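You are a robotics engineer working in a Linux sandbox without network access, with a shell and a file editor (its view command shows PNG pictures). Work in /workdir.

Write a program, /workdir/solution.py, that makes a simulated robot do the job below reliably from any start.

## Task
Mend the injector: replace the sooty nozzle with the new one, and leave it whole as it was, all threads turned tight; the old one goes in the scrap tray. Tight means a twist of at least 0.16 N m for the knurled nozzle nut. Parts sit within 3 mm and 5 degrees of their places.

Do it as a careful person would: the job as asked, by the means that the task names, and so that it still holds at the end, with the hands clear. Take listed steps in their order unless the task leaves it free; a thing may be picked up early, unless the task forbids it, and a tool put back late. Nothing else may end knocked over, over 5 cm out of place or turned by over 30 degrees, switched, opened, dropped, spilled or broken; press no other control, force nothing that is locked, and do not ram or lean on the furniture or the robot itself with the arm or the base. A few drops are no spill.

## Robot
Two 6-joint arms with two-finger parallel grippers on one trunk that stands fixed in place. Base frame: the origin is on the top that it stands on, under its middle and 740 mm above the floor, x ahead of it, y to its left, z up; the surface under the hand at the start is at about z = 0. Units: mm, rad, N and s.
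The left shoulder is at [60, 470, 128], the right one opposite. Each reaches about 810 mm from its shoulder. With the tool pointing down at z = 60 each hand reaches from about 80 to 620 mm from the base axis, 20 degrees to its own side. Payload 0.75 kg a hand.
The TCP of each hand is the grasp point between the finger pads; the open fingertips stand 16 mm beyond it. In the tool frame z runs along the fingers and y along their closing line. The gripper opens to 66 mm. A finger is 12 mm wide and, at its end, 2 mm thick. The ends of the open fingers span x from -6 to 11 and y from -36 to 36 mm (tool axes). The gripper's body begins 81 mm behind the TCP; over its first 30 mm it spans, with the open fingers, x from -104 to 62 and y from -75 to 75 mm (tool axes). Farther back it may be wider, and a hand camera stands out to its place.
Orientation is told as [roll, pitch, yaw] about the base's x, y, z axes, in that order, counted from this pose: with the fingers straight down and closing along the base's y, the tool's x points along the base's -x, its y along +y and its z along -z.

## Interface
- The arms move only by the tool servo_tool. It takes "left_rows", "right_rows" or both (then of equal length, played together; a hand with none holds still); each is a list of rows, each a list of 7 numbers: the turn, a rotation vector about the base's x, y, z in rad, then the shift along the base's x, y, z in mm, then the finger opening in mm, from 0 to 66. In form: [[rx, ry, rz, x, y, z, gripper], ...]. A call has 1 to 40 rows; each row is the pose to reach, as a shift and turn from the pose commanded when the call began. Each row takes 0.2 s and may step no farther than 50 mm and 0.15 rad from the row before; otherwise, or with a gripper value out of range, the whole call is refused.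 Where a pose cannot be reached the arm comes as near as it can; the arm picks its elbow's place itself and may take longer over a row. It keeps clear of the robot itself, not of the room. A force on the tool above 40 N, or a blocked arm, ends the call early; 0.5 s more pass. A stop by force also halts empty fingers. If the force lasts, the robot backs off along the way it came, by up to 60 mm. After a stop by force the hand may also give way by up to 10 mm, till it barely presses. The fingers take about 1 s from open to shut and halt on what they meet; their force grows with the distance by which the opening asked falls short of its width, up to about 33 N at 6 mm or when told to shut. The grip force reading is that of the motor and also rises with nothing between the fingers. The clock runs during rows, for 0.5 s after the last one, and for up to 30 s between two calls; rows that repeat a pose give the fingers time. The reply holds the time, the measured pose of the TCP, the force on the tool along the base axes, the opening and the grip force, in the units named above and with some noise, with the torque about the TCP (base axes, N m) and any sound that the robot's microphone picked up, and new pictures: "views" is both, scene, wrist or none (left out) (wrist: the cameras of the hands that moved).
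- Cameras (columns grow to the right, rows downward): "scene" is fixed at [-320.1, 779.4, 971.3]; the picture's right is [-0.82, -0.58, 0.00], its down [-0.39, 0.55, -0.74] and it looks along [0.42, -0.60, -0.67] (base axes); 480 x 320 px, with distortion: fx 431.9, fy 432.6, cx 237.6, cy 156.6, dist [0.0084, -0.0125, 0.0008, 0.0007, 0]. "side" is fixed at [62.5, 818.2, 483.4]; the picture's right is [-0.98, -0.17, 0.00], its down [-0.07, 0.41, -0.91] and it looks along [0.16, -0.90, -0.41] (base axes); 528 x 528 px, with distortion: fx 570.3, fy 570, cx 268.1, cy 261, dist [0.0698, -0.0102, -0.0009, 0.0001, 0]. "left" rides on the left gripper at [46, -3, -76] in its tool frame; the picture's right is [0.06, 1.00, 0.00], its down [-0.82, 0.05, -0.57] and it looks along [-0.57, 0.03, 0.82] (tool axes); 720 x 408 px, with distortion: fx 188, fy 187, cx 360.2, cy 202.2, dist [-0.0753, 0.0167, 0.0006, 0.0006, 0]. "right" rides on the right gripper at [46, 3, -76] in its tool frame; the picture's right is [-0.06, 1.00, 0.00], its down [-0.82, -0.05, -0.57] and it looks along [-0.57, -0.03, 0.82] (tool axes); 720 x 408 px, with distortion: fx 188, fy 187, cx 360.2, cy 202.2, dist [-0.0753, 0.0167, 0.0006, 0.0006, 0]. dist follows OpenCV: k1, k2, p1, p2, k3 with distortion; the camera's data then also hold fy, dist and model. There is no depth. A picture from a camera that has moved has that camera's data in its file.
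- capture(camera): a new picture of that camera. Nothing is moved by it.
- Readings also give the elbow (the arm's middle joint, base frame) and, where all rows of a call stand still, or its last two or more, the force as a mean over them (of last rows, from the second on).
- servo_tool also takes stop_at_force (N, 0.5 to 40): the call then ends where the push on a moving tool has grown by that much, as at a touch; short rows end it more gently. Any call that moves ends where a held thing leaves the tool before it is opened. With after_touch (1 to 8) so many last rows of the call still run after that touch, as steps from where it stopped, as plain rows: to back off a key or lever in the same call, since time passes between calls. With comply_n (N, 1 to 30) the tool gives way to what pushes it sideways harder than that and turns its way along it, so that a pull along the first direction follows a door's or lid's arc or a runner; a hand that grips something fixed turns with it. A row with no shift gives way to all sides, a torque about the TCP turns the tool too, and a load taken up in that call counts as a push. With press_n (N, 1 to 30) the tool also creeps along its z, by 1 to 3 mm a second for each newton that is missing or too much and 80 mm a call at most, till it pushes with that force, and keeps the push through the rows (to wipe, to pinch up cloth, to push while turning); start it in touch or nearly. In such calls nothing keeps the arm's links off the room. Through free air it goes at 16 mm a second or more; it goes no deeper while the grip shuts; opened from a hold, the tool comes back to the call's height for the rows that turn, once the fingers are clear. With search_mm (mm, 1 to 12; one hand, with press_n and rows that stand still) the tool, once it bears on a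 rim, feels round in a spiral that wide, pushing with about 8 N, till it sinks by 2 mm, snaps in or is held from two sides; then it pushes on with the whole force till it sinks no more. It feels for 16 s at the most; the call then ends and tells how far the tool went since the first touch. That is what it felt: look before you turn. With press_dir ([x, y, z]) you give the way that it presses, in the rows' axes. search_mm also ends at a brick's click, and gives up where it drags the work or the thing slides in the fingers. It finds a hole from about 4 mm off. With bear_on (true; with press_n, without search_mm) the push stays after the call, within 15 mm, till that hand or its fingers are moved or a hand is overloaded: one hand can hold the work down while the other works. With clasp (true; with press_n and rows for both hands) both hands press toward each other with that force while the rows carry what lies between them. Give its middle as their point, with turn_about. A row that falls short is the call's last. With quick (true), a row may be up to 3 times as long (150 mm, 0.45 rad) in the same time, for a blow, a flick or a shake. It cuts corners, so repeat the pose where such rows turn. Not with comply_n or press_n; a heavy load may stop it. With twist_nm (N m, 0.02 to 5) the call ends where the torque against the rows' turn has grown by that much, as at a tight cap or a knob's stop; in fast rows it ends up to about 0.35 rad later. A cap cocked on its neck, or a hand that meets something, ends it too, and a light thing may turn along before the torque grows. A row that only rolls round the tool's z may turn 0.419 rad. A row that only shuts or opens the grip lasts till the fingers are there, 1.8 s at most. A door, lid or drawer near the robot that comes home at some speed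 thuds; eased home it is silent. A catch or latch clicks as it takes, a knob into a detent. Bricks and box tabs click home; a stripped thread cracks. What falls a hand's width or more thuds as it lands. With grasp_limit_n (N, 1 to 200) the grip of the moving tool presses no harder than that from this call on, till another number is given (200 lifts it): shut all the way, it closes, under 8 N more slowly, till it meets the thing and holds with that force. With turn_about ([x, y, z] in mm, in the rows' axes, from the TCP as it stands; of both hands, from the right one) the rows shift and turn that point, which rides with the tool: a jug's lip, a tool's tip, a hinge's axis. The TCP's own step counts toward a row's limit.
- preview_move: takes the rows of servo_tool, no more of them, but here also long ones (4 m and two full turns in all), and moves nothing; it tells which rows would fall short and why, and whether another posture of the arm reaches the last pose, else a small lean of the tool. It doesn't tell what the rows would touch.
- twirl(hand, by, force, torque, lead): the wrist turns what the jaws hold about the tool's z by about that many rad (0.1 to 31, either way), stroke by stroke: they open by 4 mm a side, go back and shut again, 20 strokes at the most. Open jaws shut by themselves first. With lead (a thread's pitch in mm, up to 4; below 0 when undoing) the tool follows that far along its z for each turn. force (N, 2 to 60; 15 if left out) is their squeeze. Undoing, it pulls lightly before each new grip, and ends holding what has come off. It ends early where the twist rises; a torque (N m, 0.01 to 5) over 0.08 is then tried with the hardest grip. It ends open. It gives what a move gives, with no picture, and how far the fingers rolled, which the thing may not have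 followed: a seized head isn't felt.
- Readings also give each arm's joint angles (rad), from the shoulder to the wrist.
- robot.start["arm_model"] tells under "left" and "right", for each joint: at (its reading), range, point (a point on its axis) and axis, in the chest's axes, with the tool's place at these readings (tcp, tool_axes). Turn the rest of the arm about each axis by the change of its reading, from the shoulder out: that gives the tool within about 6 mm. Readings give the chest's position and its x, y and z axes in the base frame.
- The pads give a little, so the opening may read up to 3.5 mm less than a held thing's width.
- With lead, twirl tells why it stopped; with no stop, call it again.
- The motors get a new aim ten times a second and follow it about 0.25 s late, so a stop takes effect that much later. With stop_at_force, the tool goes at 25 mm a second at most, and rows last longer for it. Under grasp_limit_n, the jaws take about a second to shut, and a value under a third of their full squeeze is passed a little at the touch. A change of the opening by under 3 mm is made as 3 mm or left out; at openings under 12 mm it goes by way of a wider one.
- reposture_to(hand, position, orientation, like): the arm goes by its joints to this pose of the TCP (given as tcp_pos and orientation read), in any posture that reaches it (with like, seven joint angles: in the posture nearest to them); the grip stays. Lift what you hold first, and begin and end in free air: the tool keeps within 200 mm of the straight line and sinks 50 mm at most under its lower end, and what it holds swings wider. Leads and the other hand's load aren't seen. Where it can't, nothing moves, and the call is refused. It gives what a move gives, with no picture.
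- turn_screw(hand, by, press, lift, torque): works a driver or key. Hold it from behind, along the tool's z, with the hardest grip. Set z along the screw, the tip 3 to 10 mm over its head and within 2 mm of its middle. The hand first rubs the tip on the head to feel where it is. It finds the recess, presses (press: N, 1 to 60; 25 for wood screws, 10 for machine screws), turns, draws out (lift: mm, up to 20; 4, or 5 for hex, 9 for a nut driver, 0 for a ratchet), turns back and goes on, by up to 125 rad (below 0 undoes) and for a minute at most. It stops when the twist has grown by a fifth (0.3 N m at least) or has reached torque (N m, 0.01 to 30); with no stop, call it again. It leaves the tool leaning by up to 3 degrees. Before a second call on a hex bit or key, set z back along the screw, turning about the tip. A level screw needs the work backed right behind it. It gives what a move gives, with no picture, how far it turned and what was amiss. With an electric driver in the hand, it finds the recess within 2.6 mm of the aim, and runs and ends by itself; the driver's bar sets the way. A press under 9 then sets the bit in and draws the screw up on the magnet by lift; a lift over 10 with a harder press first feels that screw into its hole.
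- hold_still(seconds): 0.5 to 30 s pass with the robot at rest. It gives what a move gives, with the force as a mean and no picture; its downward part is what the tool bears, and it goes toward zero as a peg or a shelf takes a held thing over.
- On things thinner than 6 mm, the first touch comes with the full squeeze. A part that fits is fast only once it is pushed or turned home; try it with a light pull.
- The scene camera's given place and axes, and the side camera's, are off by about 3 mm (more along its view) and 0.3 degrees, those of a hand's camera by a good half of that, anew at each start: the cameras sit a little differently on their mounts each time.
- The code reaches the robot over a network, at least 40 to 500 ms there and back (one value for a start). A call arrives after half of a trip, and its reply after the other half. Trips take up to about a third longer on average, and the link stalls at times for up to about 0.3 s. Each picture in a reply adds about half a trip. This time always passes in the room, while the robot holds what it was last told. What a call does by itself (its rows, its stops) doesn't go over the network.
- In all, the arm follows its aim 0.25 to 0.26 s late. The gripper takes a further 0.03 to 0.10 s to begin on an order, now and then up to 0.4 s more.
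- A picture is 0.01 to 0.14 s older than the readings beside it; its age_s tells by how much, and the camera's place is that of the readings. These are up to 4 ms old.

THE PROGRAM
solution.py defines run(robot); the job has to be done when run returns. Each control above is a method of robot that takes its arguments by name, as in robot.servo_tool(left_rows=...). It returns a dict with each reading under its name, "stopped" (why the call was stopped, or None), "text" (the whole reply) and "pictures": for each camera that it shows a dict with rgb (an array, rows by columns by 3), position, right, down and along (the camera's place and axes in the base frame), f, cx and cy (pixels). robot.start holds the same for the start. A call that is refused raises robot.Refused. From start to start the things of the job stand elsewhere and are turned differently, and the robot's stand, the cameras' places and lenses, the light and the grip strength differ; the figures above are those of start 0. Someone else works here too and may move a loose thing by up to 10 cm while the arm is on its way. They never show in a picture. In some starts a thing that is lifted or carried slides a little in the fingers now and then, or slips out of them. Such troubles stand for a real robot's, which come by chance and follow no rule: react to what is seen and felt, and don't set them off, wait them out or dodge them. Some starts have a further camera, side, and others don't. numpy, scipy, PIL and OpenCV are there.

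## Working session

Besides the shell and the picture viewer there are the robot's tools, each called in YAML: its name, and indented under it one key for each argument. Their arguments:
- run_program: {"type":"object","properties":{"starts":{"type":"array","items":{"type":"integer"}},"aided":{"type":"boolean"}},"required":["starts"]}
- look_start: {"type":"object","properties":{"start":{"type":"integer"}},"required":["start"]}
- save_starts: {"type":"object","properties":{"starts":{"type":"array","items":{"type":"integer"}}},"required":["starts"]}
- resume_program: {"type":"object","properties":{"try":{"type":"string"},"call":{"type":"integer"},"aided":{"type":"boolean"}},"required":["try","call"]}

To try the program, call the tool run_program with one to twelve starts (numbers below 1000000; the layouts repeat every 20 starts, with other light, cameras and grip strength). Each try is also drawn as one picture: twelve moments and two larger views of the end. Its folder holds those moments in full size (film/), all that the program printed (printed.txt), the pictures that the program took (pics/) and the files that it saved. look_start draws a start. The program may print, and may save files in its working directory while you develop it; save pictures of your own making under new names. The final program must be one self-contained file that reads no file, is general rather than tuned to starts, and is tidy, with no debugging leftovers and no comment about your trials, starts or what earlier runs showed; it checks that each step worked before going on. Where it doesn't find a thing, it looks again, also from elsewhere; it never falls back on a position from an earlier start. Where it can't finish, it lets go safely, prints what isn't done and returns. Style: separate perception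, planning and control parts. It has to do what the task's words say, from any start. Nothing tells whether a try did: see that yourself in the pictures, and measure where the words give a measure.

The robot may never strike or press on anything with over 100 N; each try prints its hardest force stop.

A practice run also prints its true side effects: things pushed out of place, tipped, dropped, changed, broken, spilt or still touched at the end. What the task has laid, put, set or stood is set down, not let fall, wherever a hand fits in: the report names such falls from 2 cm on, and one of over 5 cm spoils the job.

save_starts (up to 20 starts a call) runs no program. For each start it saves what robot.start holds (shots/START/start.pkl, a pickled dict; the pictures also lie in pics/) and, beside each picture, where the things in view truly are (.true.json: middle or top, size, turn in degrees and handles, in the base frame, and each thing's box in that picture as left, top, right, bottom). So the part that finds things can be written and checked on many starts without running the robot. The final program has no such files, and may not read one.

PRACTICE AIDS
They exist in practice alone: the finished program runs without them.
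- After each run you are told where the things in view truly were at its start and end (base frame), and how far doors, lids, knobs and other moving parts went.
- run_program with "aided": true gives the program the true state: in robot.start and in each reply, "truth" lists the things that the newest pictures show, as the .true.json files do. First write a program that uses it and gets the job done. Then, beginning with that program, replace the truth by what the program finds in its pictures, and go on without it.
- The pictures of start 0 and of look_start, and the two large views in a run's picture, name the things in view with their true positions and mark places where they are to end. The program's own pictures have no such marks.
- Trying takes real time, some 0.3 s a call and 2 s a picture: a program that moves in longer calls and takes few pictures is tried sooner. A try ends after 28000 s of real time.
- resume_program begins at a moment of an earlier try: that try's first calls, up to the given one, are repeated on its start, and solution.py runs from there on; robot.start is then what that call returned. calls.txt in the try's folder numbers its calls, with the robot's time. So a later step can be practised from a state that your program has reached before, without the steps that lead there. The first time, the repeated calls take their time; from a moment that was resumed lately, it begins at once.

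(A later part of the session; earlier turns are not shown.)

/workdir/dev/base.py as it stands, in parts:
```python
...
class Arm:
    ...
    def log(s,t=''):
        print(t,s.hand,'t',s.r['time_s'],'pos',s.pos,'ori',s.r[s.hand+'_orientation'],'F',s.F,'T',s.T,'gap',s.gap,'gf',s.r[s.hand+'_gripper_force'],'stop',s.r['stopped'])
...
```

run_program:
  starts: [0]
  aided: true

```text
start 0: the program ran to its end; ended at 148 s after 170 calls; force stops 0; side effects: none; picture: runs/003_start0/film.png
truly, at the start (base frame, mm): new nozzle middle [330.0, -35.0, 27.0], turned -24.0 degrees; copper sealing sleeve middle [275.0, 50.0, 127.0], turned -90.0 degrees; knurled nozzle nut middle [275.0, 50.0, 97.0], turned -90.0 degrees; sooty nozzle middle [275.0, 50.0, 121.0], turned -90.0 degrees; scrap top [203.0, 234.0, 4.0], turned -89.0 degrees; scrap tray middle [203.0, 234.0, 13.0], turned -89.0 degrees; leaflet middle [566.0, -75.0, 133.0], turned -100.0 degrees; pump vane middle [290.0, 593.0, 16.0], turned -90.0 degrees; drive gear middle [370.0, 614.0, 29.0], turned -90.0 degrees
truly, at the end (base frame, mm): new nozzle middle [330.0, -35.0, 27.0], turned -24.0 degrees; copper sealing sleeve middle [275.0, 50.0, 127.0], turned -90.0 degrees; knurled nozzle nut middle [275.0, 50.0, 97.0], turned -90.0 degrees; sooty nozzle middle [275.0, 50.0, 121.0], turned -90.0 degrees; scrap top [203.0, 234.0, 4.0], turned -89.0 degrees; scrap tray middle [203.0, 234.0, 13.0], turned -89.0 degrees; leaflet middle [566.0, -75.0, 133.0], turned -100.0 degrees
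0.29 -0.13 -0.03]
2 [275.  50. 182.] [ -1.3   0.4 -12.9] [0.026, 0.005, 0.003] [-2.7  4.7 -7.5] [-0.31 -0.16 -0.01]
2 [275.  50. 183.] [ -1.3   0.6 -12.7] [0.026, 0.005, 0.003] [-2.   3.2 -5.2] [-0.3  -0.14  0.03]
2 [275.  50. 182.] [ -1.2   0.5 -11.3] [0.026, 0.005, 0.003] [-1.   1.  -3.9] [-0.11 -0.07 -0.01]
2 [275.  50. 181.] [-1.2  0.5 -9.8] [0.026, 0.005, 0.003] [ 0.6 -1.6 -1.9] [ 0.08  0.02 -0.01]
2 [275.  50. 180.] [-1.   0.5 -9.5] [0.025, 0.003, 0.003] [  5.4 -11.7   3.9] [0.31 0.18 0.04]
2 [275.  50. 179.] [-1.1  0.4 -9.7] [0.025, 0.003, 0.003] [  6.  -13.8   3.7] [0.27 0.19 0.02]
2 [275.  50. 178.] [-1.1  0.1 -9.5] [0.023, 0.003, 0.003] [  5.9 -12.3   3.7] [0.32 0.16 0.06]
2 [275.  50. 177.] [-1.   0.  -8.9] [0.023, 0.003, 0.003] [  5.9 -12.1   2.9] [0.3  0.15 0.01]
2 [275.  50. 176.] [-0.9  0.1 -9. ] [0.021, 0.002, 0.004] [  5.6 -12.1   4.5] [0.33 0.21 0.03]
2 [275.  50. 175.] [-0.8 -0.1 -8.3] [0.021, 0.002, 0.004] [  5.9 -10.9   3.9] [0.28 0.18 0.04]
2 [275.  50. 174.] [-0.8  0.1 -8.1] [0.019, 0.002, 0.004] [  5.9 -10.7   3.6] [0.28 0.19 0.03]
2 [275.  50. 173.] [-0.6  0.  -7.8] [0.019, 0.002, 0.004] [  5.8 -10.    3.9] [0.28 0.14 0.05]
2 [275.  50. 172.] [-1.   0.3 -7.6] [0.019, 0.002, 0.004] [  6.  -10.4   4.2] [0.29 0.15 0.02]
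2 [275.  50. 171.] [-1.   0.3 -6.7] [0.019, 0.002, 0.004] [ 4.2 -9.8  4. ] [0.31 0.11 0.02]
2 [275.  50. 170.] [-1.   0.6 -7.2] [0.021, 0.002, 0.004] [  5.  -11.1   4.1] [0.33 0.14 0.01]
2 [275.  50. 169.] [-0.9  0.4 -6.4] [0.019, 0.002, 0.004] [ 3.9 -7.3  4. ] [0.3  0.18 0.05]
2 [275.  50. 168.] [-1.   0.5 -7.2] [0.019, 0.002, 0.004] [  4.7 -10.3   4.1] [ 0.32  0.17 -0.01]
2 [275.  50. 167.] [-1.   0.5 -6.3] [0.019, 0.002, 0.004] [ 3.  -5.5  2.4] [ 0.3   0.14 -0.03]
2 [275.  50. 168.] [-1.   0.5 -7.3] [0.019, 0.002, 0.004] [ 5.2 -9.6  4. ] [ 0.23  0.11 -0.03]
2 [275.  50. 169.] [-1.   0.6 -8.3] [0.019, 0.002, 0.004] [-1.5  2.1 -3. ] [-0.19 -0.09 -0.01]
2 [275.  50. 170.] [-1.   0.5 -9.1] [0.019, 0.002, 0.004] [-0.6  2.4 -1.8] [-0.16 -0.09  0.04]
2 [275.  50. 171.] [-1.2  0.9 -9.9] [0.021, 0.002, 0.004] [-2.4  5.1 -5.2] [-0.31 -0.15  0.02]
2 [275.  50. 172.] [ -1.3   1.2 -10.4] [0.022, 0.004, 0.004] [-2.6  5.3 -4.9] [-0.29 -0.15  0.02]
2 [275.  50. 173.] [ -1.3   1.1 -11.1] [0.021, 0.004, 0.004] [-3.6  4.6 -5.2] [-0.31 -0.15  0.01]
2 [275.  50. 174.] [-1.2  0.9 -9.7] [0.021, 0.002, 0.004] [-3.4  5.8 -6.6] [-0.33 -0.12  0.01]
2 [275.  50. 175.] [-1.3  0.8 -9.9] [0.021, 0.002, 0.004] [-3.2  5.8 -6.6] [-0.32 -0.16 -0.01]
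```

```bash
cd /workdir; ls runs/003_start0; python3 -c "
import pickle,numpy as np
np.set_printoptions(precision=3,suppress=True,linewidth=200)
L=pickle.load(open('runs/003_start0/log.pkl','rb'))
k=0
for e in L:
    if e['kind']=='move' and e['hand']=='left':
        r=e['r'];k+=1
        if k<68: print(e['cp'],r['left_tcp_pos'],r['left_orientation'],r['left_force'])
print(L[-1]['r']['truth'][0])
print(L[-2]['r']['text'])
"
python3 -c "
import cv2,numpy as np,pickle
L=pickle.load(open('runs/003_start0/log.pkl','rb'))
ims=[e['r']['pictures'][e['cam']]['rgb'][::-1,::-1,::-1] for e in L if e['kind']=='snap' and e['tag']!='stair']
print(len(ims))
ims=[i[110:,240:480] for i in ims]
ims+= [ims[0]*0]*(24-len(ims))
cv2.imwrite('v/a.png',np.vstack([np.hstack(ims[i:i+8]) for i in (0,8,16)]))
"
```

```text
calls.txt
film
film.png
log.pkl
pics
printed.txt
solution.py
[275.  50. 230.] [274.0, 52.3, 229.2] [0.005, -0.003, 0.002] [-6.9, 14.5, -7.9]
[275.  50. 175.] [274.0, 50.1, 165.9] [0.021, 0.004, 0.002] [6.0, -10.2, 2.6]
[276.  50. 175.] [273.7, 50.4, 164.7] [0.021, 0.004, 0.002] [3.5, -6.4, 0.6]
[277.  50. 175.] [274.1, 50.6, 164.9] [0.021, 0.004, 0.003] [0.2, -0.3, -1.3]
[278.  50. 175.] [274.8, 50.5, 165.3] [0.019, 0.004, 0.003] [-2.6, 5.3, -5.1]
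[279.  50. 175.] [276.2, 49.9, 167.7] [0.014, 0.0, 0.003] [-5.6, 8.3, -5.2]
[280.  50. 175.] [277.1, 49.7, 168.7] [0.012, 0.0, 0.004] [-5.7, 8.8, -5.7]
[281.  50. 175.] [278.4, 50.4, 169.2] [0.012, -0.002, 0.002] [-4.2, 6.3, -3.4]
[282.  50. 175.] [280.0, 50.9, 169.3] [0.01, -0.002, 0.002] [-5.4, 8.9, -3.6]
[283.  50. 175.] [280.4, 51.0, 170.3] [0.01, -0.002, 0.002] [-5.8, 10.8, -5.7]
[282.  50. 175.] [280.8, 50.6, 171.0] [0.009, -0.002, 0.001] [-5.9, 10.8, -4.8]
[281.  50. 175.] [280.8, 50.5, 171.0] [0.009, -0.002, 0.001] [-2.7, 4.9, -2.1]
[280.  50. 175.] [280.6, 50.4, 171.0] [0.009, -0.002, 0.001] [1.8, -1.3, 2.2]
[279.  50. 175.] [279.4, 50.2, 170.8] [0.011, -0.002, 0.001] [4.3, -8.1, 4.0]
[278.  50. 175.] [278.1, 49.9, 170.4] [0.012, -0.002, 0.002] [4.6, -9.2, 4.6]
[277.  50. 175.] [277.6, 50.5, 169.5] [0.014, 0.0, 0.002] [4.5, -8.4, 4.4]
[276.  50. 175.] [276.4, 50.3, 168.8] [0.016, 0.0, 0.002] [4.7, -9.8, 4.2]
[275.  50. 175.] [275.0, 50.2, 167.4] [0.017, 0.002, 0.001] [5.4, -9.3, 3.8]
[274.  50. 175.] [274.5, 49.9, 167.3] [0.017, 0.002, 0.001] [2.6, -3.8, 0.8]
[273.  50. 175.] [273.4, 49.4, 167.2] [0.019, 0.002, 0.002] [6.1, -10.4, 3.4]
[272.  50. 175.] [272.9, 49.9, 166.3] [0.021, 0.004, 0.002] [5.9, -10.3, 3.7]
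[271.  50. 175.] [271.7, 50.1, 165.3] [0.025, 0.004, 0.001] [7.5, -11.9, 4.1]
[270.  50. 175.] [270.4, 50.2, 163.6] [0.026, 0.006, 0.002] [7.0, -12.8, 4.3]
[269.  50. 175.] [269.2, 50.1, 163.2] [0.028, 0.005, 0.002] [7.4, -12.7, 3.0]
[268.  50. 175.] [268.1, 50.0, 162.8] [0.029, 0.007, 0.002] [6.9, -14.3, 3.0]
[267.  50. 175.] [268.0, 50.0, 162.8] [0.028, 0.007, 0.002] [7.5, -13.1, 2.9]
[268.  50. 175.] [267.9, 50.1, 162.9] [0.028, 0.007, 0.002] [6.5, -12.9, 3.2]
[269.  50. 175.] [267.9, 50.0, 162.9] [0.028, 0.005, 0.002] [6.1, -12.9, 4.1]
[270.  50. 175.] [267.9, 50.1, 163.0] [0.028, 0.005, 0.002] [6.0, -13.5, 2.8]
[271.  50. 175.] [268.3, 50.4, 163.0] [0.028, 0.005, 0.002] [2.1, -7.7, 0.5]
[272.  50. 175.] [269.0, 50.8, 163.2] [0.028, 0.005, 0.002] [-1.7, 1.7, -4.2]
[273.  50. 175.] [270.1, 51.2, 163.5] [0.027, 0.005, 0.002] [-2.5, 3.1, -5.9]
[274.  50. 175.] [271.4, 50.8, 164.5] [0.023, 0.003, 0.002] [-3.5, 5.9, -5.5]
[275.  50. 175.] [273.0, 50.4, 166.4] [0.017, 0.002, 0.001] [-3.9, 8.4, -4.8]
[275.  51. 175.] [273.1, 50.3, 166.7] [0.017, 0.002, 0.003] [-0.5, 1.1, -1.9]
[275.  52. 175.] [273.5, 50.7, 166.7] [0.017, 0.002, 0.003] [2.4, -7.2, 1.6]
[275.  53. 175.] [273.6, 51.7, 165.6] [0.02, 0.003, 0.003] [4.6, -11.1, 2.7]
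[275.  54. 175.] [273.3, 52.9, 163.9] [0.024, 0.005, 0.003] [5.8, -13.0, 3.9]
[275.  55. 175.] [273.3, 54.1, 161.9] [0.03, 0.007, 0.003] [6.6, -14.0, 2.8]
[275.  56. 175.] [273.5, 55.2, 160.6] [0.033, 0.009, 0.003] [7.7, -16.3, 3.3]
[275.  57. 175.] [273.4, 56.1, 159.8] [0.033, 0.009, 0.003] [7.7, -16.3, 3.6]
[275.  58. 175.] [273.5, 57.2, 160.6] [0.033, 0.009, 0.003] [7.4, -16.3, 2.4]
[275.  57. 175.] [273.5, 57.3, 160.7] [0.033, 0.009, 0.003] [5.2, -11.7, 0.5]
[275.  56. 175.] [273.5, 57.3, 160.9] [0.032, 0.009, 0.003] [0.8, -2.0, -4.2]
[275.  55. 175.] [273.4, 57.4, 161.3] [0.032, 0.009, 0.003] [-1.2, 1.9, -4.3]
[275.  54. 175.] [274.2, 55.6, 164.0] [0.024, 0.003, 0.004] [-1.9, 5.1, -5.5]
[275.  53. 175.] [274.6, 54.8, 165.3] [0.021, 0.002, 0.003] [-2.4, 5.9, -5.2]
[275.  52. 175.] [274.5, 53.9, 167.1] [0.017, 0.002, 0.002] [-3.2, 8.6, -5.6]
[275.  51. 175.] [274.5, 53.7, 167.4] [0.017, 0.0, 0.002] [-2.5, 7.4, -5.4]
[275.  50. 175.] [274.3, 52.9, 169.0] [0.014, 0.0, 0.002] [-4.3, 9.6, -5.6]
[275.  49. 175.] [273.9, 52.1, 170.0] [0.012, -0.002, 0.002] [-4.1, 11.2, -5.2]
[275.  48. 175.] [274.3, 50.7, 173.1] [0.005, -0.005, 0.003] [-6.9, 13.6, -4.9]
[275.  47. 175.] [274.1, 49.9, 173.6] [0.003, -0.005, 0.002] [-6.4, 12.8, -5.6]
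[275.  46. 175.] [274.1, 48.9, 174.0] [0.003, -0.007, 0.002] [-6.4, 14.1, -5.5]
[275.  45. 175.] [273.8, 48.0, 175.0] [0.003, -0.007, 0.002] [-5.6, 14.2, -5.0]
[275.  44. 175.] [274.5, 46.6, 175.1] [0.003, -0.007, 0.002] [-6.1, 14.7, -6.1]
[275.  43. 175.] [274.2, 46.0, 174.8] [0.003, -0.007, 0.002] [-5.6, 12.5, -3.7]
[275.  42. 175.] [274.9, 44.8, 174.7] [0.003, -0.007, 0.002] [-6.8, 14.2, -5.4]
[275.  43. 175.] [274.9, 44.7, 174.8] [0.003, -0.007, 0.002] [-2.1, 4.4, 0.2]
[275.  44. 175.] [274.9, 44.7, 174.5] [0.003, -0.007, 0.002] [2.0, -4.8, 5.0]
[275.  45. 175.] [274.7, 45.3, 173.3] [0.009, -0.004, 0.002] [4.2, -5.8, 3.8]
[275.  46. 175.] [274.6, 45.3, 173.0] [0.009, -0.004, 0.002] [1.5, -5.9, 3.6]
[275.  47. 175.] [273.7, 46.7, 171.1] [0.014, -0.002, 0.002] [3.2, -8.6, 5.1]
[275.  48. 175.] [273.2, 47.8, 167.6] [0.019, 0.002, 0.002] [4.4, -9.6, 4.0]
[275.  49. 175.] [273.3, 48.8, 165.2] [0.023, 0.004, 0.002] [5.3, -12.6, 4.1]
[275.  50. 175.] [273.3, 49.0, 165.1] [0.023, 0.004, 0.003] [5.1, -12.7, 3.8]
[275.  50. 176.] [273.1, 49.4, 164.8] [0.025, 0.004, 0.003] [5.5, -11.3, 1.7]
{'name': 'new nozzle', 'centre': [330.0, -35.0, 27.0], 'size': [19.0, 19.0, 54.0], 'yaw': -24.0, 'tilt': 0, 'foot_top_z': [0.0, 54.0]}
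time_s: 147.3
left_tcp_pos: [307.5, 51.7, 173.4]
left_orientation: [-0.026, -0.021, -3.136]
left_force: [-8.7, 14.8, -6.5]
left_torque: [-0.32, -0.11, 0.03]
left_finger_gap: 66.1
left_gripper_force: 0.1
left_joint angles: [1.035, 0.485, 0.0, 1.059, 0.005, 1.628, -2.103]
left_elbow: [159.0, 304.1, 365.1]
right_tcp_pos: [300.6, -353.3, 326.9]
right_orientation: [-0.002, 0.009, 0.0]
right_force: [-0.3, -0.3, -0.4]
right_torque: [0.01, 0.01, -0.01]
right_finger_gap: 66.1
right_gripper_force: 0.0
right_joint angles: [0.449, -0.248, 0.0, 1.503, 0.003, 1.895, 0.449]
right_elbow: [46.0, -477.2, 432.9]
left joints allow a turn about the tool's z of: [0.873, -5.061]
chest position: [-0.1, 0.0, 128.0]
chest axes: [[1.0, 0.0, 0.0], [0.0, 1.0, 0.0], [0.0, 0.0, 1.0]]
24
```

View /workdir/v/a.png

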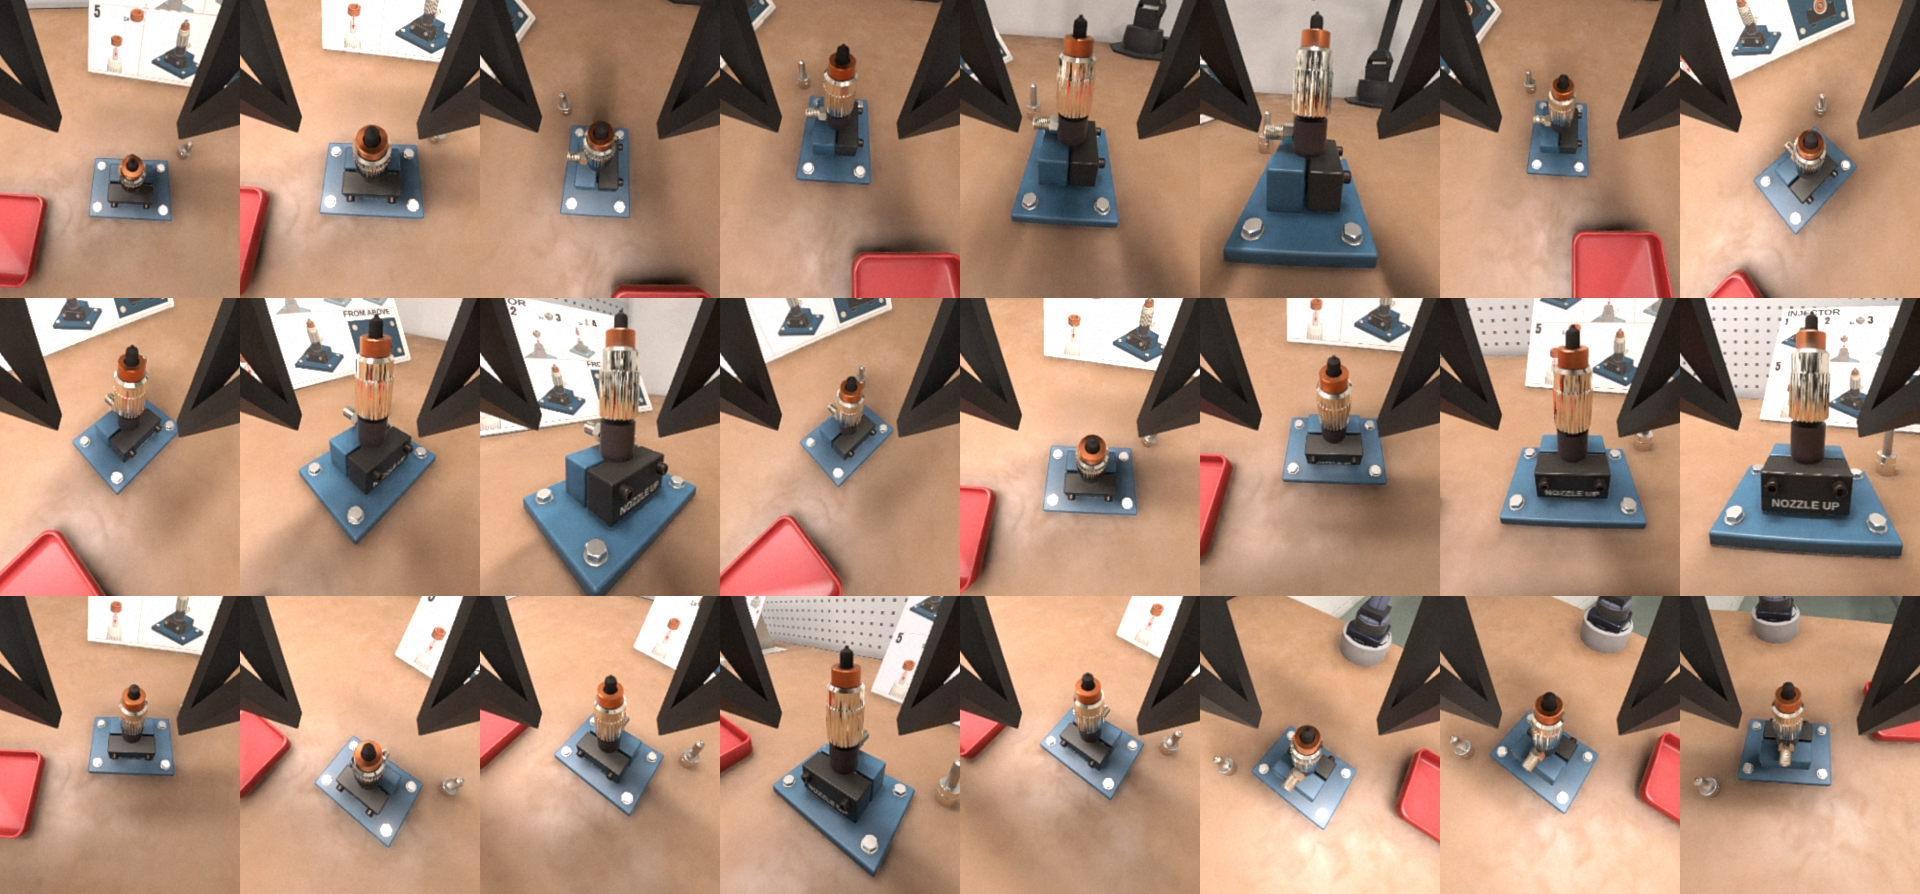

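```bash
cd /workdir; cat > dev/kin.py <<'E'
import numpy as np
from scipy.spatial.transform import Rotation as Rot
DOWN=np.diag([-1.,1.,-1.])
def rpy(r,p,y): return Rot.from_euler('xyz',[r,p,y]).as_matrix()@DOWN
J=[0,1,3,4,5,6]
class Kin:
    def __init__(s,start,hand):
        m=start['arm_model'][hand]
        c=np.array(start['chest position']); c=np.array([0,0,128.])
        s.at=np.array(m['at'])[J]; s.pt=np.array(m['point'])[J]+c; s.ax=np.array(m['axis'])[J]
        s.ax/=np.linalg.norm(s.ax,axis=1)[:,None]
        s.tcp=np.array(m['tcp'])+c; s.R0=Rot.from_matrix(np.array(m['tool_axes']).T).as_matrix()
        s.range=np.array(m['range'])[J]
    def fk(s,q):
        R=np.eye(3); t=np.zeros(3); A=[];P=[]
        for i in range(6):
            A.append(R@s.ax[i]); P.append(R@s.pt[i]+t)
            Ri=Rot.from_rotvec(s.ax[i]*(q[i]-s.at[i])).as_matrix()
            t=t+R@(s.pt[i]-Ri@s.pt[i]); R=R@Ri
        p=R@s.tcp+t; A=np.array(A);P=np.array(P)
        Jac=np.vstack([np.cross(A,p-P).T,A.T])
        return p,R@s.R0,Jac
    def ik(s,p,R,q):
        q=np.array(q,float)
        for i in range(30):
            p0,R0,Jc=s.fk(q)
            e=np.r_[p-p0,Rot.from_matrix(R@R0.T).as_rotvec()]
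            dq=np.linalg.solve(Jc,e); q+=dq*min(1,0.3/max(np.abs(dq).max(),1e-9))
            if np.abs(dq).max()<1e-7: break
        return q
E
cat > dev/an1.py <<'E'
import pickle,sys; sys.path.insert(0,'dev')
from kin import *
np.set_printoptions(precision=1,suppress=True,linewidth=200)
L=pickle.load(open('runs/003_start0/log.pkl','rb'))
K=Kin(L[0]['r'],'left')
import matplotlib
E
python3 -c "import matplotlib" ; cat > dev/an1.py <<'E'
import pickle,sys; sys.path.insert(0,'dev')
from kin import *
np.set_printoptions(precision=1,suppress=True,linewidth=200)
L=pickle.load(open('runs/003_start0/log.pkl','rb'))
K=Kin(L[0]['r'],'left')
prev=None;k=0
for e in L:
    if e['kind']=='move' and e['hand']=='left':
        r=e['r']; q=np.array(r['left_joint angles'])[J]
        p,R,Jc=K.fk(q)
        qc=K.ik(e['cp'],e['cR'],q)
        tau=Jc.T@np.r_[np.array(r['left_force'])/1000,r['left_torque']]
        k+=1
        if prev is not None and (k<40 or k>98): print(k,'dqc',1000*(qc-prev),'lag',1000*(qc-q),'tau',np.round(tau*10,1),'fkerr',p-r['left_tcp_pos'])
        prev=qc
E
python3 dev/an1.py | tr -s ' '
```

```text
2 dqc [ 0. -17.8 212.3 -0. -194.6 -0.2] lag [ -5.4 -13.9 -6.6 5.8 0.5 -8.3] tau [ -3.1 -4.9 -30. -0.7 -20.7 -0.3] fkerr [-0.6 -0.1 0.6]
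3 dqc [-1.9 1.8 -2.8 -0. 1. -1.9] lag [ -7.3 -12.1 -15.4 5.8 6.5 -10.1] tau [ -1. 0.3 -16.9 0. -14. -0. ] fkerr [-0.4 -0.2 -0. ]
4 dqc [-1.9 1.8 -2.8 -0. 1. -1.9] lag [ -7.2 -10.4 -18.2 5.8 7.5 -10. ] tau [-0.4 5.5 2.4 0.5 -1.5 0.2] fkerr [ 0. 0. -0.2]
5 dqc [-1.9 1.8 -2.8 -0. 1. -1.9] lag [ -8.1 -7.5 -19. 5.8 8.6 -9.9] tau [-0.7 18.7 24.6 0. 8.5 0.2] fkerr [-0.1 0. 0.4]
6 dqc [-1.9 1.8 -2.9 -0. 1. -1.9] lag [ -8. -5.7 -14.9 5.8 8.6 -10.8] tau [ 5.1 17.4 33.2 2.6 16.6 0.5] fkerr [-0. -0.1 0.1]
7 dqc [-1.9 1.8 -2.9 -0. 1.1 -1.9] lag [ -7.8 -3.9 -13.8 5.8 7.7 -12.6] tau [ 5. 19.4 35.6 2.8 17.5 -0.2] fkerr [0.1 0.1 0.3]
8 dqc [-1.9 1.8 -2.9 -0. 1.1 -1.9] lag [ -6.7 -2.1 -16.7 5.8 8.8 -10.5] tau [ 3.4 11.8 24.8 2.3 13.8 0.5] fkerr [ 0.1 0.1 -0.2]
9 dqc [-1.9 1.8 -2.9 -0. 1.1 -1.9] lag [ -6.5 -0.2 -18.6 5.8 9.8 -7.4] tau [ 2.6 10.6 30.3 1.6 18.5 0.5] fkerr [-0.6 -0.2 0. ]
10 dqc [-1.9 1.9 -2.9 -0. 1.1 -1.9] lag [ -6.4 1.6 -17.5 5.8 8.9 -9.2] tau [ 0.1 18.3 39. 0.5 20.9 0.4] fkerr [ 0. -0.2 0.2]
11 dqc [ 1.9 -1.9 2.9 0. -1.1 1.9] lag [ -4.5 -0.2 -11.6 5.8 5.8 -7.4] tau [ 0.9 14. 36.4 0.7 21.1 0. ] fkerr [-0.3 -0. 0.4]
12 dqc [ 1.9 -1.8 2.9 0. -1.1 1.9] lag [-2.7 -3.1 -8.7 5.8 4.8 -5.5] tau [ 0.1 5.8 16.1 0.6 9.4 0.4] fkerr [-0.2 0.1 -0.1]
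13 dqc [ 1.9 -1.8 2.9 0. -1.1 1.9] lag [-0.8 -4.9 -5.8 5.8 3.7 -3.6] tau [ -4.6 -10.1 -11.2 -1.6 -4.4 -0.1] fkerr [-0. 0.2 -0.1]
14 dqc [ 1.9 -1.8 2.9 0. -1.1 1.9] lag [-3. -6.7 -3.9 5.8 2.6 -3.8] tau [ -0.4 -13.4 -29.3 0.4 -16.6 0.1] fkerr [-0.6 -0.3 -0.2]
15 dqc [ 1.9 -1.8 2.9 0. -1. 1.9] lag [-2.1 -8.5 -3. 5.8 1.6 -4.9] tau [ 1.1 -16.6 -34.2 0.2 -19.6 -0.3] fkerr [ 0.1 0.1 -0.4]
16 dqc [ 1.9 -1.8 2.8 0. -1. 1.9] lag [ -0.2 -10.4 -2.2 5.8 0.5 -3. ] tau [ -0.3 -14.6 -30.7 0.2 -16.6 -0.3] fkerr [ 0.4 -0.1 -0. ]
17 dqc [ 1.9 -1.8 2.8 0. -1. 1.9] lag [ -2.3 -12.1 -2.4 5.8 -0.5 -5.1] tau [ 1.8 -12.4 -32.2 0.7 -18.5 -0.4] fkerr [-0.4 -0.2 -0.2]
18 dqc [ 1.9 -1.8 2.8 0. -1. 1.9] lag [ -2.4 -13.9 -3.6 5.8 0.5 -4.3] tau [ -2.1 -10.1 -30.3 -0.7 -17.7 -0.6] fkerr [-0. -0.2 -0. ]
19 dqc [ 1.9 -1.8 2.8 0. -1. 1.9] lag [ -1.5 -15.7 -2.8 5.8 -0.5 -4.4] tau [ -2.2 -0.7 -10.8 -1.2 -7.8 -0.6] fkerr [-0.1 0.3 -0.5]
20 dqc [ 1.9 -1.8 2.8 0. -1. 1.9] lag [ -3.7 -16.5 -0. 5.8 -1.5 -6.5] tau [ -3.4 -8.8 -33.1 -1.4 -21.5 -0.1] fkerr [-0.7 -0. 0. ]
21 dqc [ 1.9 -1.8 2.8 0. -1. 1.9] lag [ -1.8 -18.2 -0.3 5.8 -0.5 -4.6] tau [ -2.4 -9.6 -32.9 -1.1 -20.3 -0.5] fkerr [-0.3 -0.3 0.1]
22 dqc [ 1.9 -1.7 2.7 0. -1. 1.9] lag [ -1.9 -20. -1.5 5.8 -1.5 -3.7] tau [ -6.1 -10.5 -38.5 -2.2 -24.2 -0.3] fkerr [-0.4 -0.2 -0.1]
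23 dqc [ 1.9 -1.7 2.7 0. -1. 1.9] lag [ -1. -21.7 -5.8 5.8 0.5 -3.8] tau [ -2.2 -11.4 -40.4 -1.1 -25.2 -0.2] fkerr [ 0.1 0.3 -0.5]
24 dqc [ 1.9 -1.7 2.7 0. -1. 1.9] lag [ -3.1 -23.4 -3.1 5.8 -0.5 -3.9] tau [ -4.3 -6.5 -38. -1.7 -26.7 -0.3] fkerr [-0.4 -0.4 -0.1]
25 dqc [ 1.9 -1.7 2.7 0. -1. 1.9] lag [ -3.1 -25.1 -3.4 5.8 -1.5 -5. ] tau [ 1. -5.3 -39.9 0.6 -28.2 -0.3] fkerr [-0.4 -0.1 -0.6]
26 dqc [ 1.9 -1.7 2.7 0. -1. 1.9] lag [ -1.2 -24.8 -0.8 5.8 -2.4 -3.1] tau [ -4.2 -4.9 -37.6 -1.5 -26.5 -0.1] fkerr [-0.3 -0.1 0.3]
27 dqc [-1.9 1.7 -2.7 -0. 1. -1.9] lag [ -3.1 -23.1 -5.4 5.8 -1.5 -5. ] tau [ -0.4 -6.7 -37.4 -0. -25.4 -0.1] fkerr [-0.4 0.2 -0.3]
28 dqc [-1.9 1.7 -2.7 -0. 1. -1.9] lag [ -5.1 -21.4 -8.1 7.8 1.5 -6.9] tau [ 1.3 -10.6 -39.3 0.3 -24.6 -0.1] fkerr [ 0.1 0.1 -0.3]
29 dqc [-1.9 1.7 -2.7 -0. 1. -1.9] lag [ -7. -19.7 -10.8 7.8 2.5 -8.8] tau [ 2.8 -4.9 -37.1 1.3 -26.2 0.1] fkerr [ 0.1 0. -0.4]
30 dqc [-1.9 1.7 -2.7 -0. 1. -1.9] lag [ -8.9 -16. -13.5 7.8 3.5 -9.7] tau [ 7.1 1.9 -16.9 3.3 -14.2 0.1] fkerr [-0.3 -0.2 0.5]
31 dqc [-1.9 1.7 -2.7 -0. 1. -1.9] lag [ -6.8 -14.2 -16.3 7.8 4.5 -9.6] tau [ 3.2 18.4 16.8 1.8 3.9 0.4] fkerr [0.7 0.2 0.3]
32 dqc [-1.9 1.8 -2.8 -0. 1. -1.9] lag [ -6.7 -12.5 -19. 7.8 5.5 -9.5] tau [ 3.6 24.8 24.3 1.9 6. 0.3] fkerr [ 0.4 0.2 -0. ]
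33 dqc [-1.9 1.8 -2.8 -0. 1. -1.9] lag [ -7.5 -10.7 -17.8 7.8 6.5 -9.4] tau [ 1.7 22.1 29.7 1.3 12.2 0.5] fkerr [-0.1 0.1 0.2]
34 dqc [-1.9 1.8 -2.8 -0. 1. -1.9] lag [ -7.4 -8.9 -15.6 7.8 7.5 -10.3] tau [-1.8 16. 30.9 -0.1 15.3 0.3] fkerr [-0.4 -0. -0.3]
35 dqc [-1. -3.5 5.4 -0. -2. -1. ] lag [ -8.4 -12.4 -10.1 7.8 5.5 -11.2] tau [-0.2 6.9 6.6 0.2 0.8 0. ] fkerr [-0.5 0.1 -0.6]
36 dqc [-1. -3.4 5.4 -0. -2. -1. ] lag [ -7.4 -15.8 -4.7 7.8 3.5 -10.2] tau [ 5.1 -4.6 -20.7 1.9 -14.9 0.2] fkerr [-0. 0.1 -0.6]
37 dqc [-1. -3.4 5.4 -0. -1.9 -1. ] lag [ -6.3 -19.3 -3.3 7.8 1.6 -9.2] tau [ 4. -6. -31.4 2. -21.6 0.5] fkerr [ 0.3 0.3 -0.6]
38 dqc [-1. -3.4 5.3 -0. -1.9 -1. ] lag [ -7.3 -20.7 -3. 7.8 -0.3 -10.2] tau [ 3.4 -9.8 -38.8 1.3 -24.9 0.2] fkerr [0.1 0.1 0.5]
39 dqc [-1. -3.4 5.3 -0. -1.9 -1. ] lag [ -7.3 -24.1 -4.7 7.8 1.8 -9.1] tau [ 2.4 -4.3 -38.4 1. -27.3 -0. ] fkerr [ 0.2 -0.3 0.4]
99 dqc [ 0.3 0. -50.1 -1.1 50.3 -1569.7] lag [ 1.8 -10.9 -6.6 -9.3 -5.2 -4. ] tau [ 2.4 16.7 34.1 -0.1 17.7 0.2] fkerr [-0.1 0.2 -0.5]
100 dqc [ -77.5 -210.2 415.5 53.9 -290.4 -89.1] lag [ -0.7 -31.1 5.9 -12.4 -12.6 -2.1] tau [ 0.4 2.9 -35.8 0.9 -25.3 -0. ] fkerr [ 0.3 0.1 -0.3]
101 dqc [-113.9 -131.3 398.5 383.4 -539.6 -363.5] lag [ 4.5 -26.3 1.4 -17. -18.1 13.4] tau [ -3.9 2.9 -33.3 2.7 -18.2 -0.5] fkerr [ 0.2 -0.2 0. ]
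102 dqc [ -93.6 42.3 249.8 805.7 -224. -849.4] lag [ 4.8 10.9 -3.8 -0.3 -20.1 2. ] tau [ 1.6 -17.3 -17.8 3.4 2.1 -0.7] fkerr [-0.4 -0.2 -0.5]
103 dqc [ 231.9 135.1 -817.3 -1243.1 971.5 1248.9] lag [ 6.7 10. -9.2 -14.4 -3.6 2.9] tau [ 0. 11. 40.9 0.4 22.7 -0.2] fkerr [ 0.1 -0.4 0. ]
104 dqc [ 53.1 164.3 -246.8 0.6 82.6 823. ] lag [ 4.7 14.3 -22. -8.7 16. 3.9] tau [-1.5 14.6 44.4 0. 27.7 -0.1] fkerr [0.1 0. 0.6]
105 dqc [ 50.6 -227.6 439.6 -35.4 -305.9 58.6] lag [ 1.3 -27.2 1.6 -9.1 -3.9 4.5] tau [ 0.8 -1.3 -39.1 0.8 -25.4 0.4] fkerr [-0.3 -0.1 0.1]
106 dqc [ 77.2 -153.6 424.7 -284. -613.7 273.6] lag [ 3.6 -17.8 -2.7 -14.1 -0.6 9.1] tau [ 2.2 4.2 -34.7 -1.6 -19.2 0.7] fkerr [-0.2 -0.2 0.4]
107 dqc [ 67. 28.6 272.4 -1032.9 -326.8 1066.2] lag [ 2.6 15.8 -6.3 -3. 1.7 2.3] tau [ 0.8 -19.1 -18. -2. 2.2 0.4] fkerr [-0.3 0. -0.3]
108 dqc [ -160.3 175.7 -872.1 1352.3 1158.6 -1363.9] lag [ 1.3 11.5 -16.4 -4.7 9.2 3.5] tau [ 4.4 10.1 39.5 0.9 22.1 -0. ] fkerr [ 0.1 0. -0. ]
109 dqc [ -34.7 176.8 -264.6 0.5 87.4 765.3] lag [ -5.4 12.3 -17. 0.8 5.7 -4.2] tau [ 2.4 13.3 42.4 1.8 26.8 -0.4] fkerr [-0.1 -0.3 0.3]
110 dqc [ 140.5 -96.8 252. -95.6 -187.3 153.9] lag [ 4.1 -27.5 -1. 4.1 -3.7 0.7] tau [ 2.2 -4.4 -43.8 -0.1 -29.4 -0.3] fkerr [ 0.2 0.3 -0.1]
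111 dqc [ 169.1 -11. 234.4 -439.3 -225.4 351. ] lag [ -0.8 -18.5 -8.6 3.8 3. -4.3] tau [ 10.6 3.8 -26. -1.4 -20. -0.1] fkerr [0.7 0.3 0.2]
112 dqc [ 111.7 96.5 131.2 -369. -41.1 375.1] lag [-3. 11. -8.4 5.8 -1.1 -4.3] tau [ 0.9 -18. -14.9 -4.8 0.8 0.7] fkerr [ 0.2 -0.2 -0.5]
113 dqc [-322.7 -68.4 -494.9 904. 410.7 -781.2] lag [ -4.7 12.6 -20.3 10.8 11.6 -1.5] tau [ 0.4 10.7 41.3 -0.3 25.1 0.1] fkerr [ 0. -0.2 -0.4]
114 dqc [ -98.9 79.6 -122.5 0.1 42.5 501.2] lag [-7.5 1.2 -0.8 9.9 -6.9 -3.3] tau [ 1.2 -3.3 11.7 1. 12.6 -0.9] fkerr [0.2 0. 0.1]
115 dqc [143.3 56.2 13.6 -96.4 -43.1 145.9] lag [-7.2 12.4 -8.2 10.5 -7. -2.4] tau [ -3.8 -18.9 -15.7 -1.8 -1.1 0. ] fkerr [-0.6 -0.2 -0.2]
116 dqc [ 143.5 127.7 -1.1 -358.7 57.5 169.5] lag [-6.7 4.1 -6.3 9.8 0.6 -5.9] tau [ -1.9 -10.4 3.3 0.7 6.2 -0.1] fkerr [-0.3 -0.4 -0.4]
117 dqc [-183.4 -147.3 -70.7 455. 7. -212. ] lag [-12.2 -38.2 -4. 16.9 -1.4 -14.9] tau [ 2.1 26.4 12.7 0.5 -5.6 0.6] fkerr [-0.1 0.2 0.1]
118 dqc [ -103. -34.8 22. -1.2 13.7 -2273. ] lag [ 1.8 -33. -3. -12.3 -5.7 -4. ] tau [ 0.8 6.4 -21.1 0.3 -21.5 0.4] fkerr [ 0.3 0.2 -0.2]
119 dqc [ -0. -0.4 0.6 -0.4 -0.9 -1030.1] lag [ 1.8 -32.4 17.6 -12.7 -28.6 -4.1] tau [ 4. 13.5 11.5 1.9 1.9 0.6] fkerr [ 0.3 -0.4 0.1]
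120 dqc [-38.1 -9.2 81.1 0. -72. -38.1] lag [ 0.7 -41.6 26.7 -12.7 -37.6 -5.1] tau [ 5.3 -5.3 -41.1 2.6 -29.7 0.3] fkerr [ 0.6 -0.4 -0.5]
121 dqc [ -25.8 75.5 -104. 0.1 28.1 -565.8] lag [ -1.1 -16.1 22.8 -5.6 -37.5 -3.9] tau [-0.5 20.4 48.7 0.5 30.6 0.2] fkerr [-0.1 -0.5 0.6]Traceback (most recent call last):
  File "<string>", line 1, in <module>
    import matplotlib
ModuleNotFoundError: No module named 'matplotlib'
```

```bash
cd /workdir; python3 -c "
import cv2,numpy as np,pickle
L=pickle.load(open('runs/003_start0/log.pkl','rb'))
ims=[e['r']['pictures'][e['cam']]['rgb'][::-1,::-1,::-1] for e in L if e['kind']=='snap' and e['tag']!='stair']
a=ims[1][220:340,310:440]; b=ims[3][140:300,290:420]; c=ims[5][110:390,250:430]
a=cv2.resize(a,None,fx=7,fy=7,interpolation=cv2.INTER_CUBIC);c=cv2.resize(c,None,fx=4,fy=4,interpolation=cv2.INTER_CUBIC)
out=np.zeros((1120,910+720,3),np.uint8); out[:840,:910]=a; out[:,910:]=c
cv2.imwrite('v/a.png',out)
"
```

```text
(no output)
```

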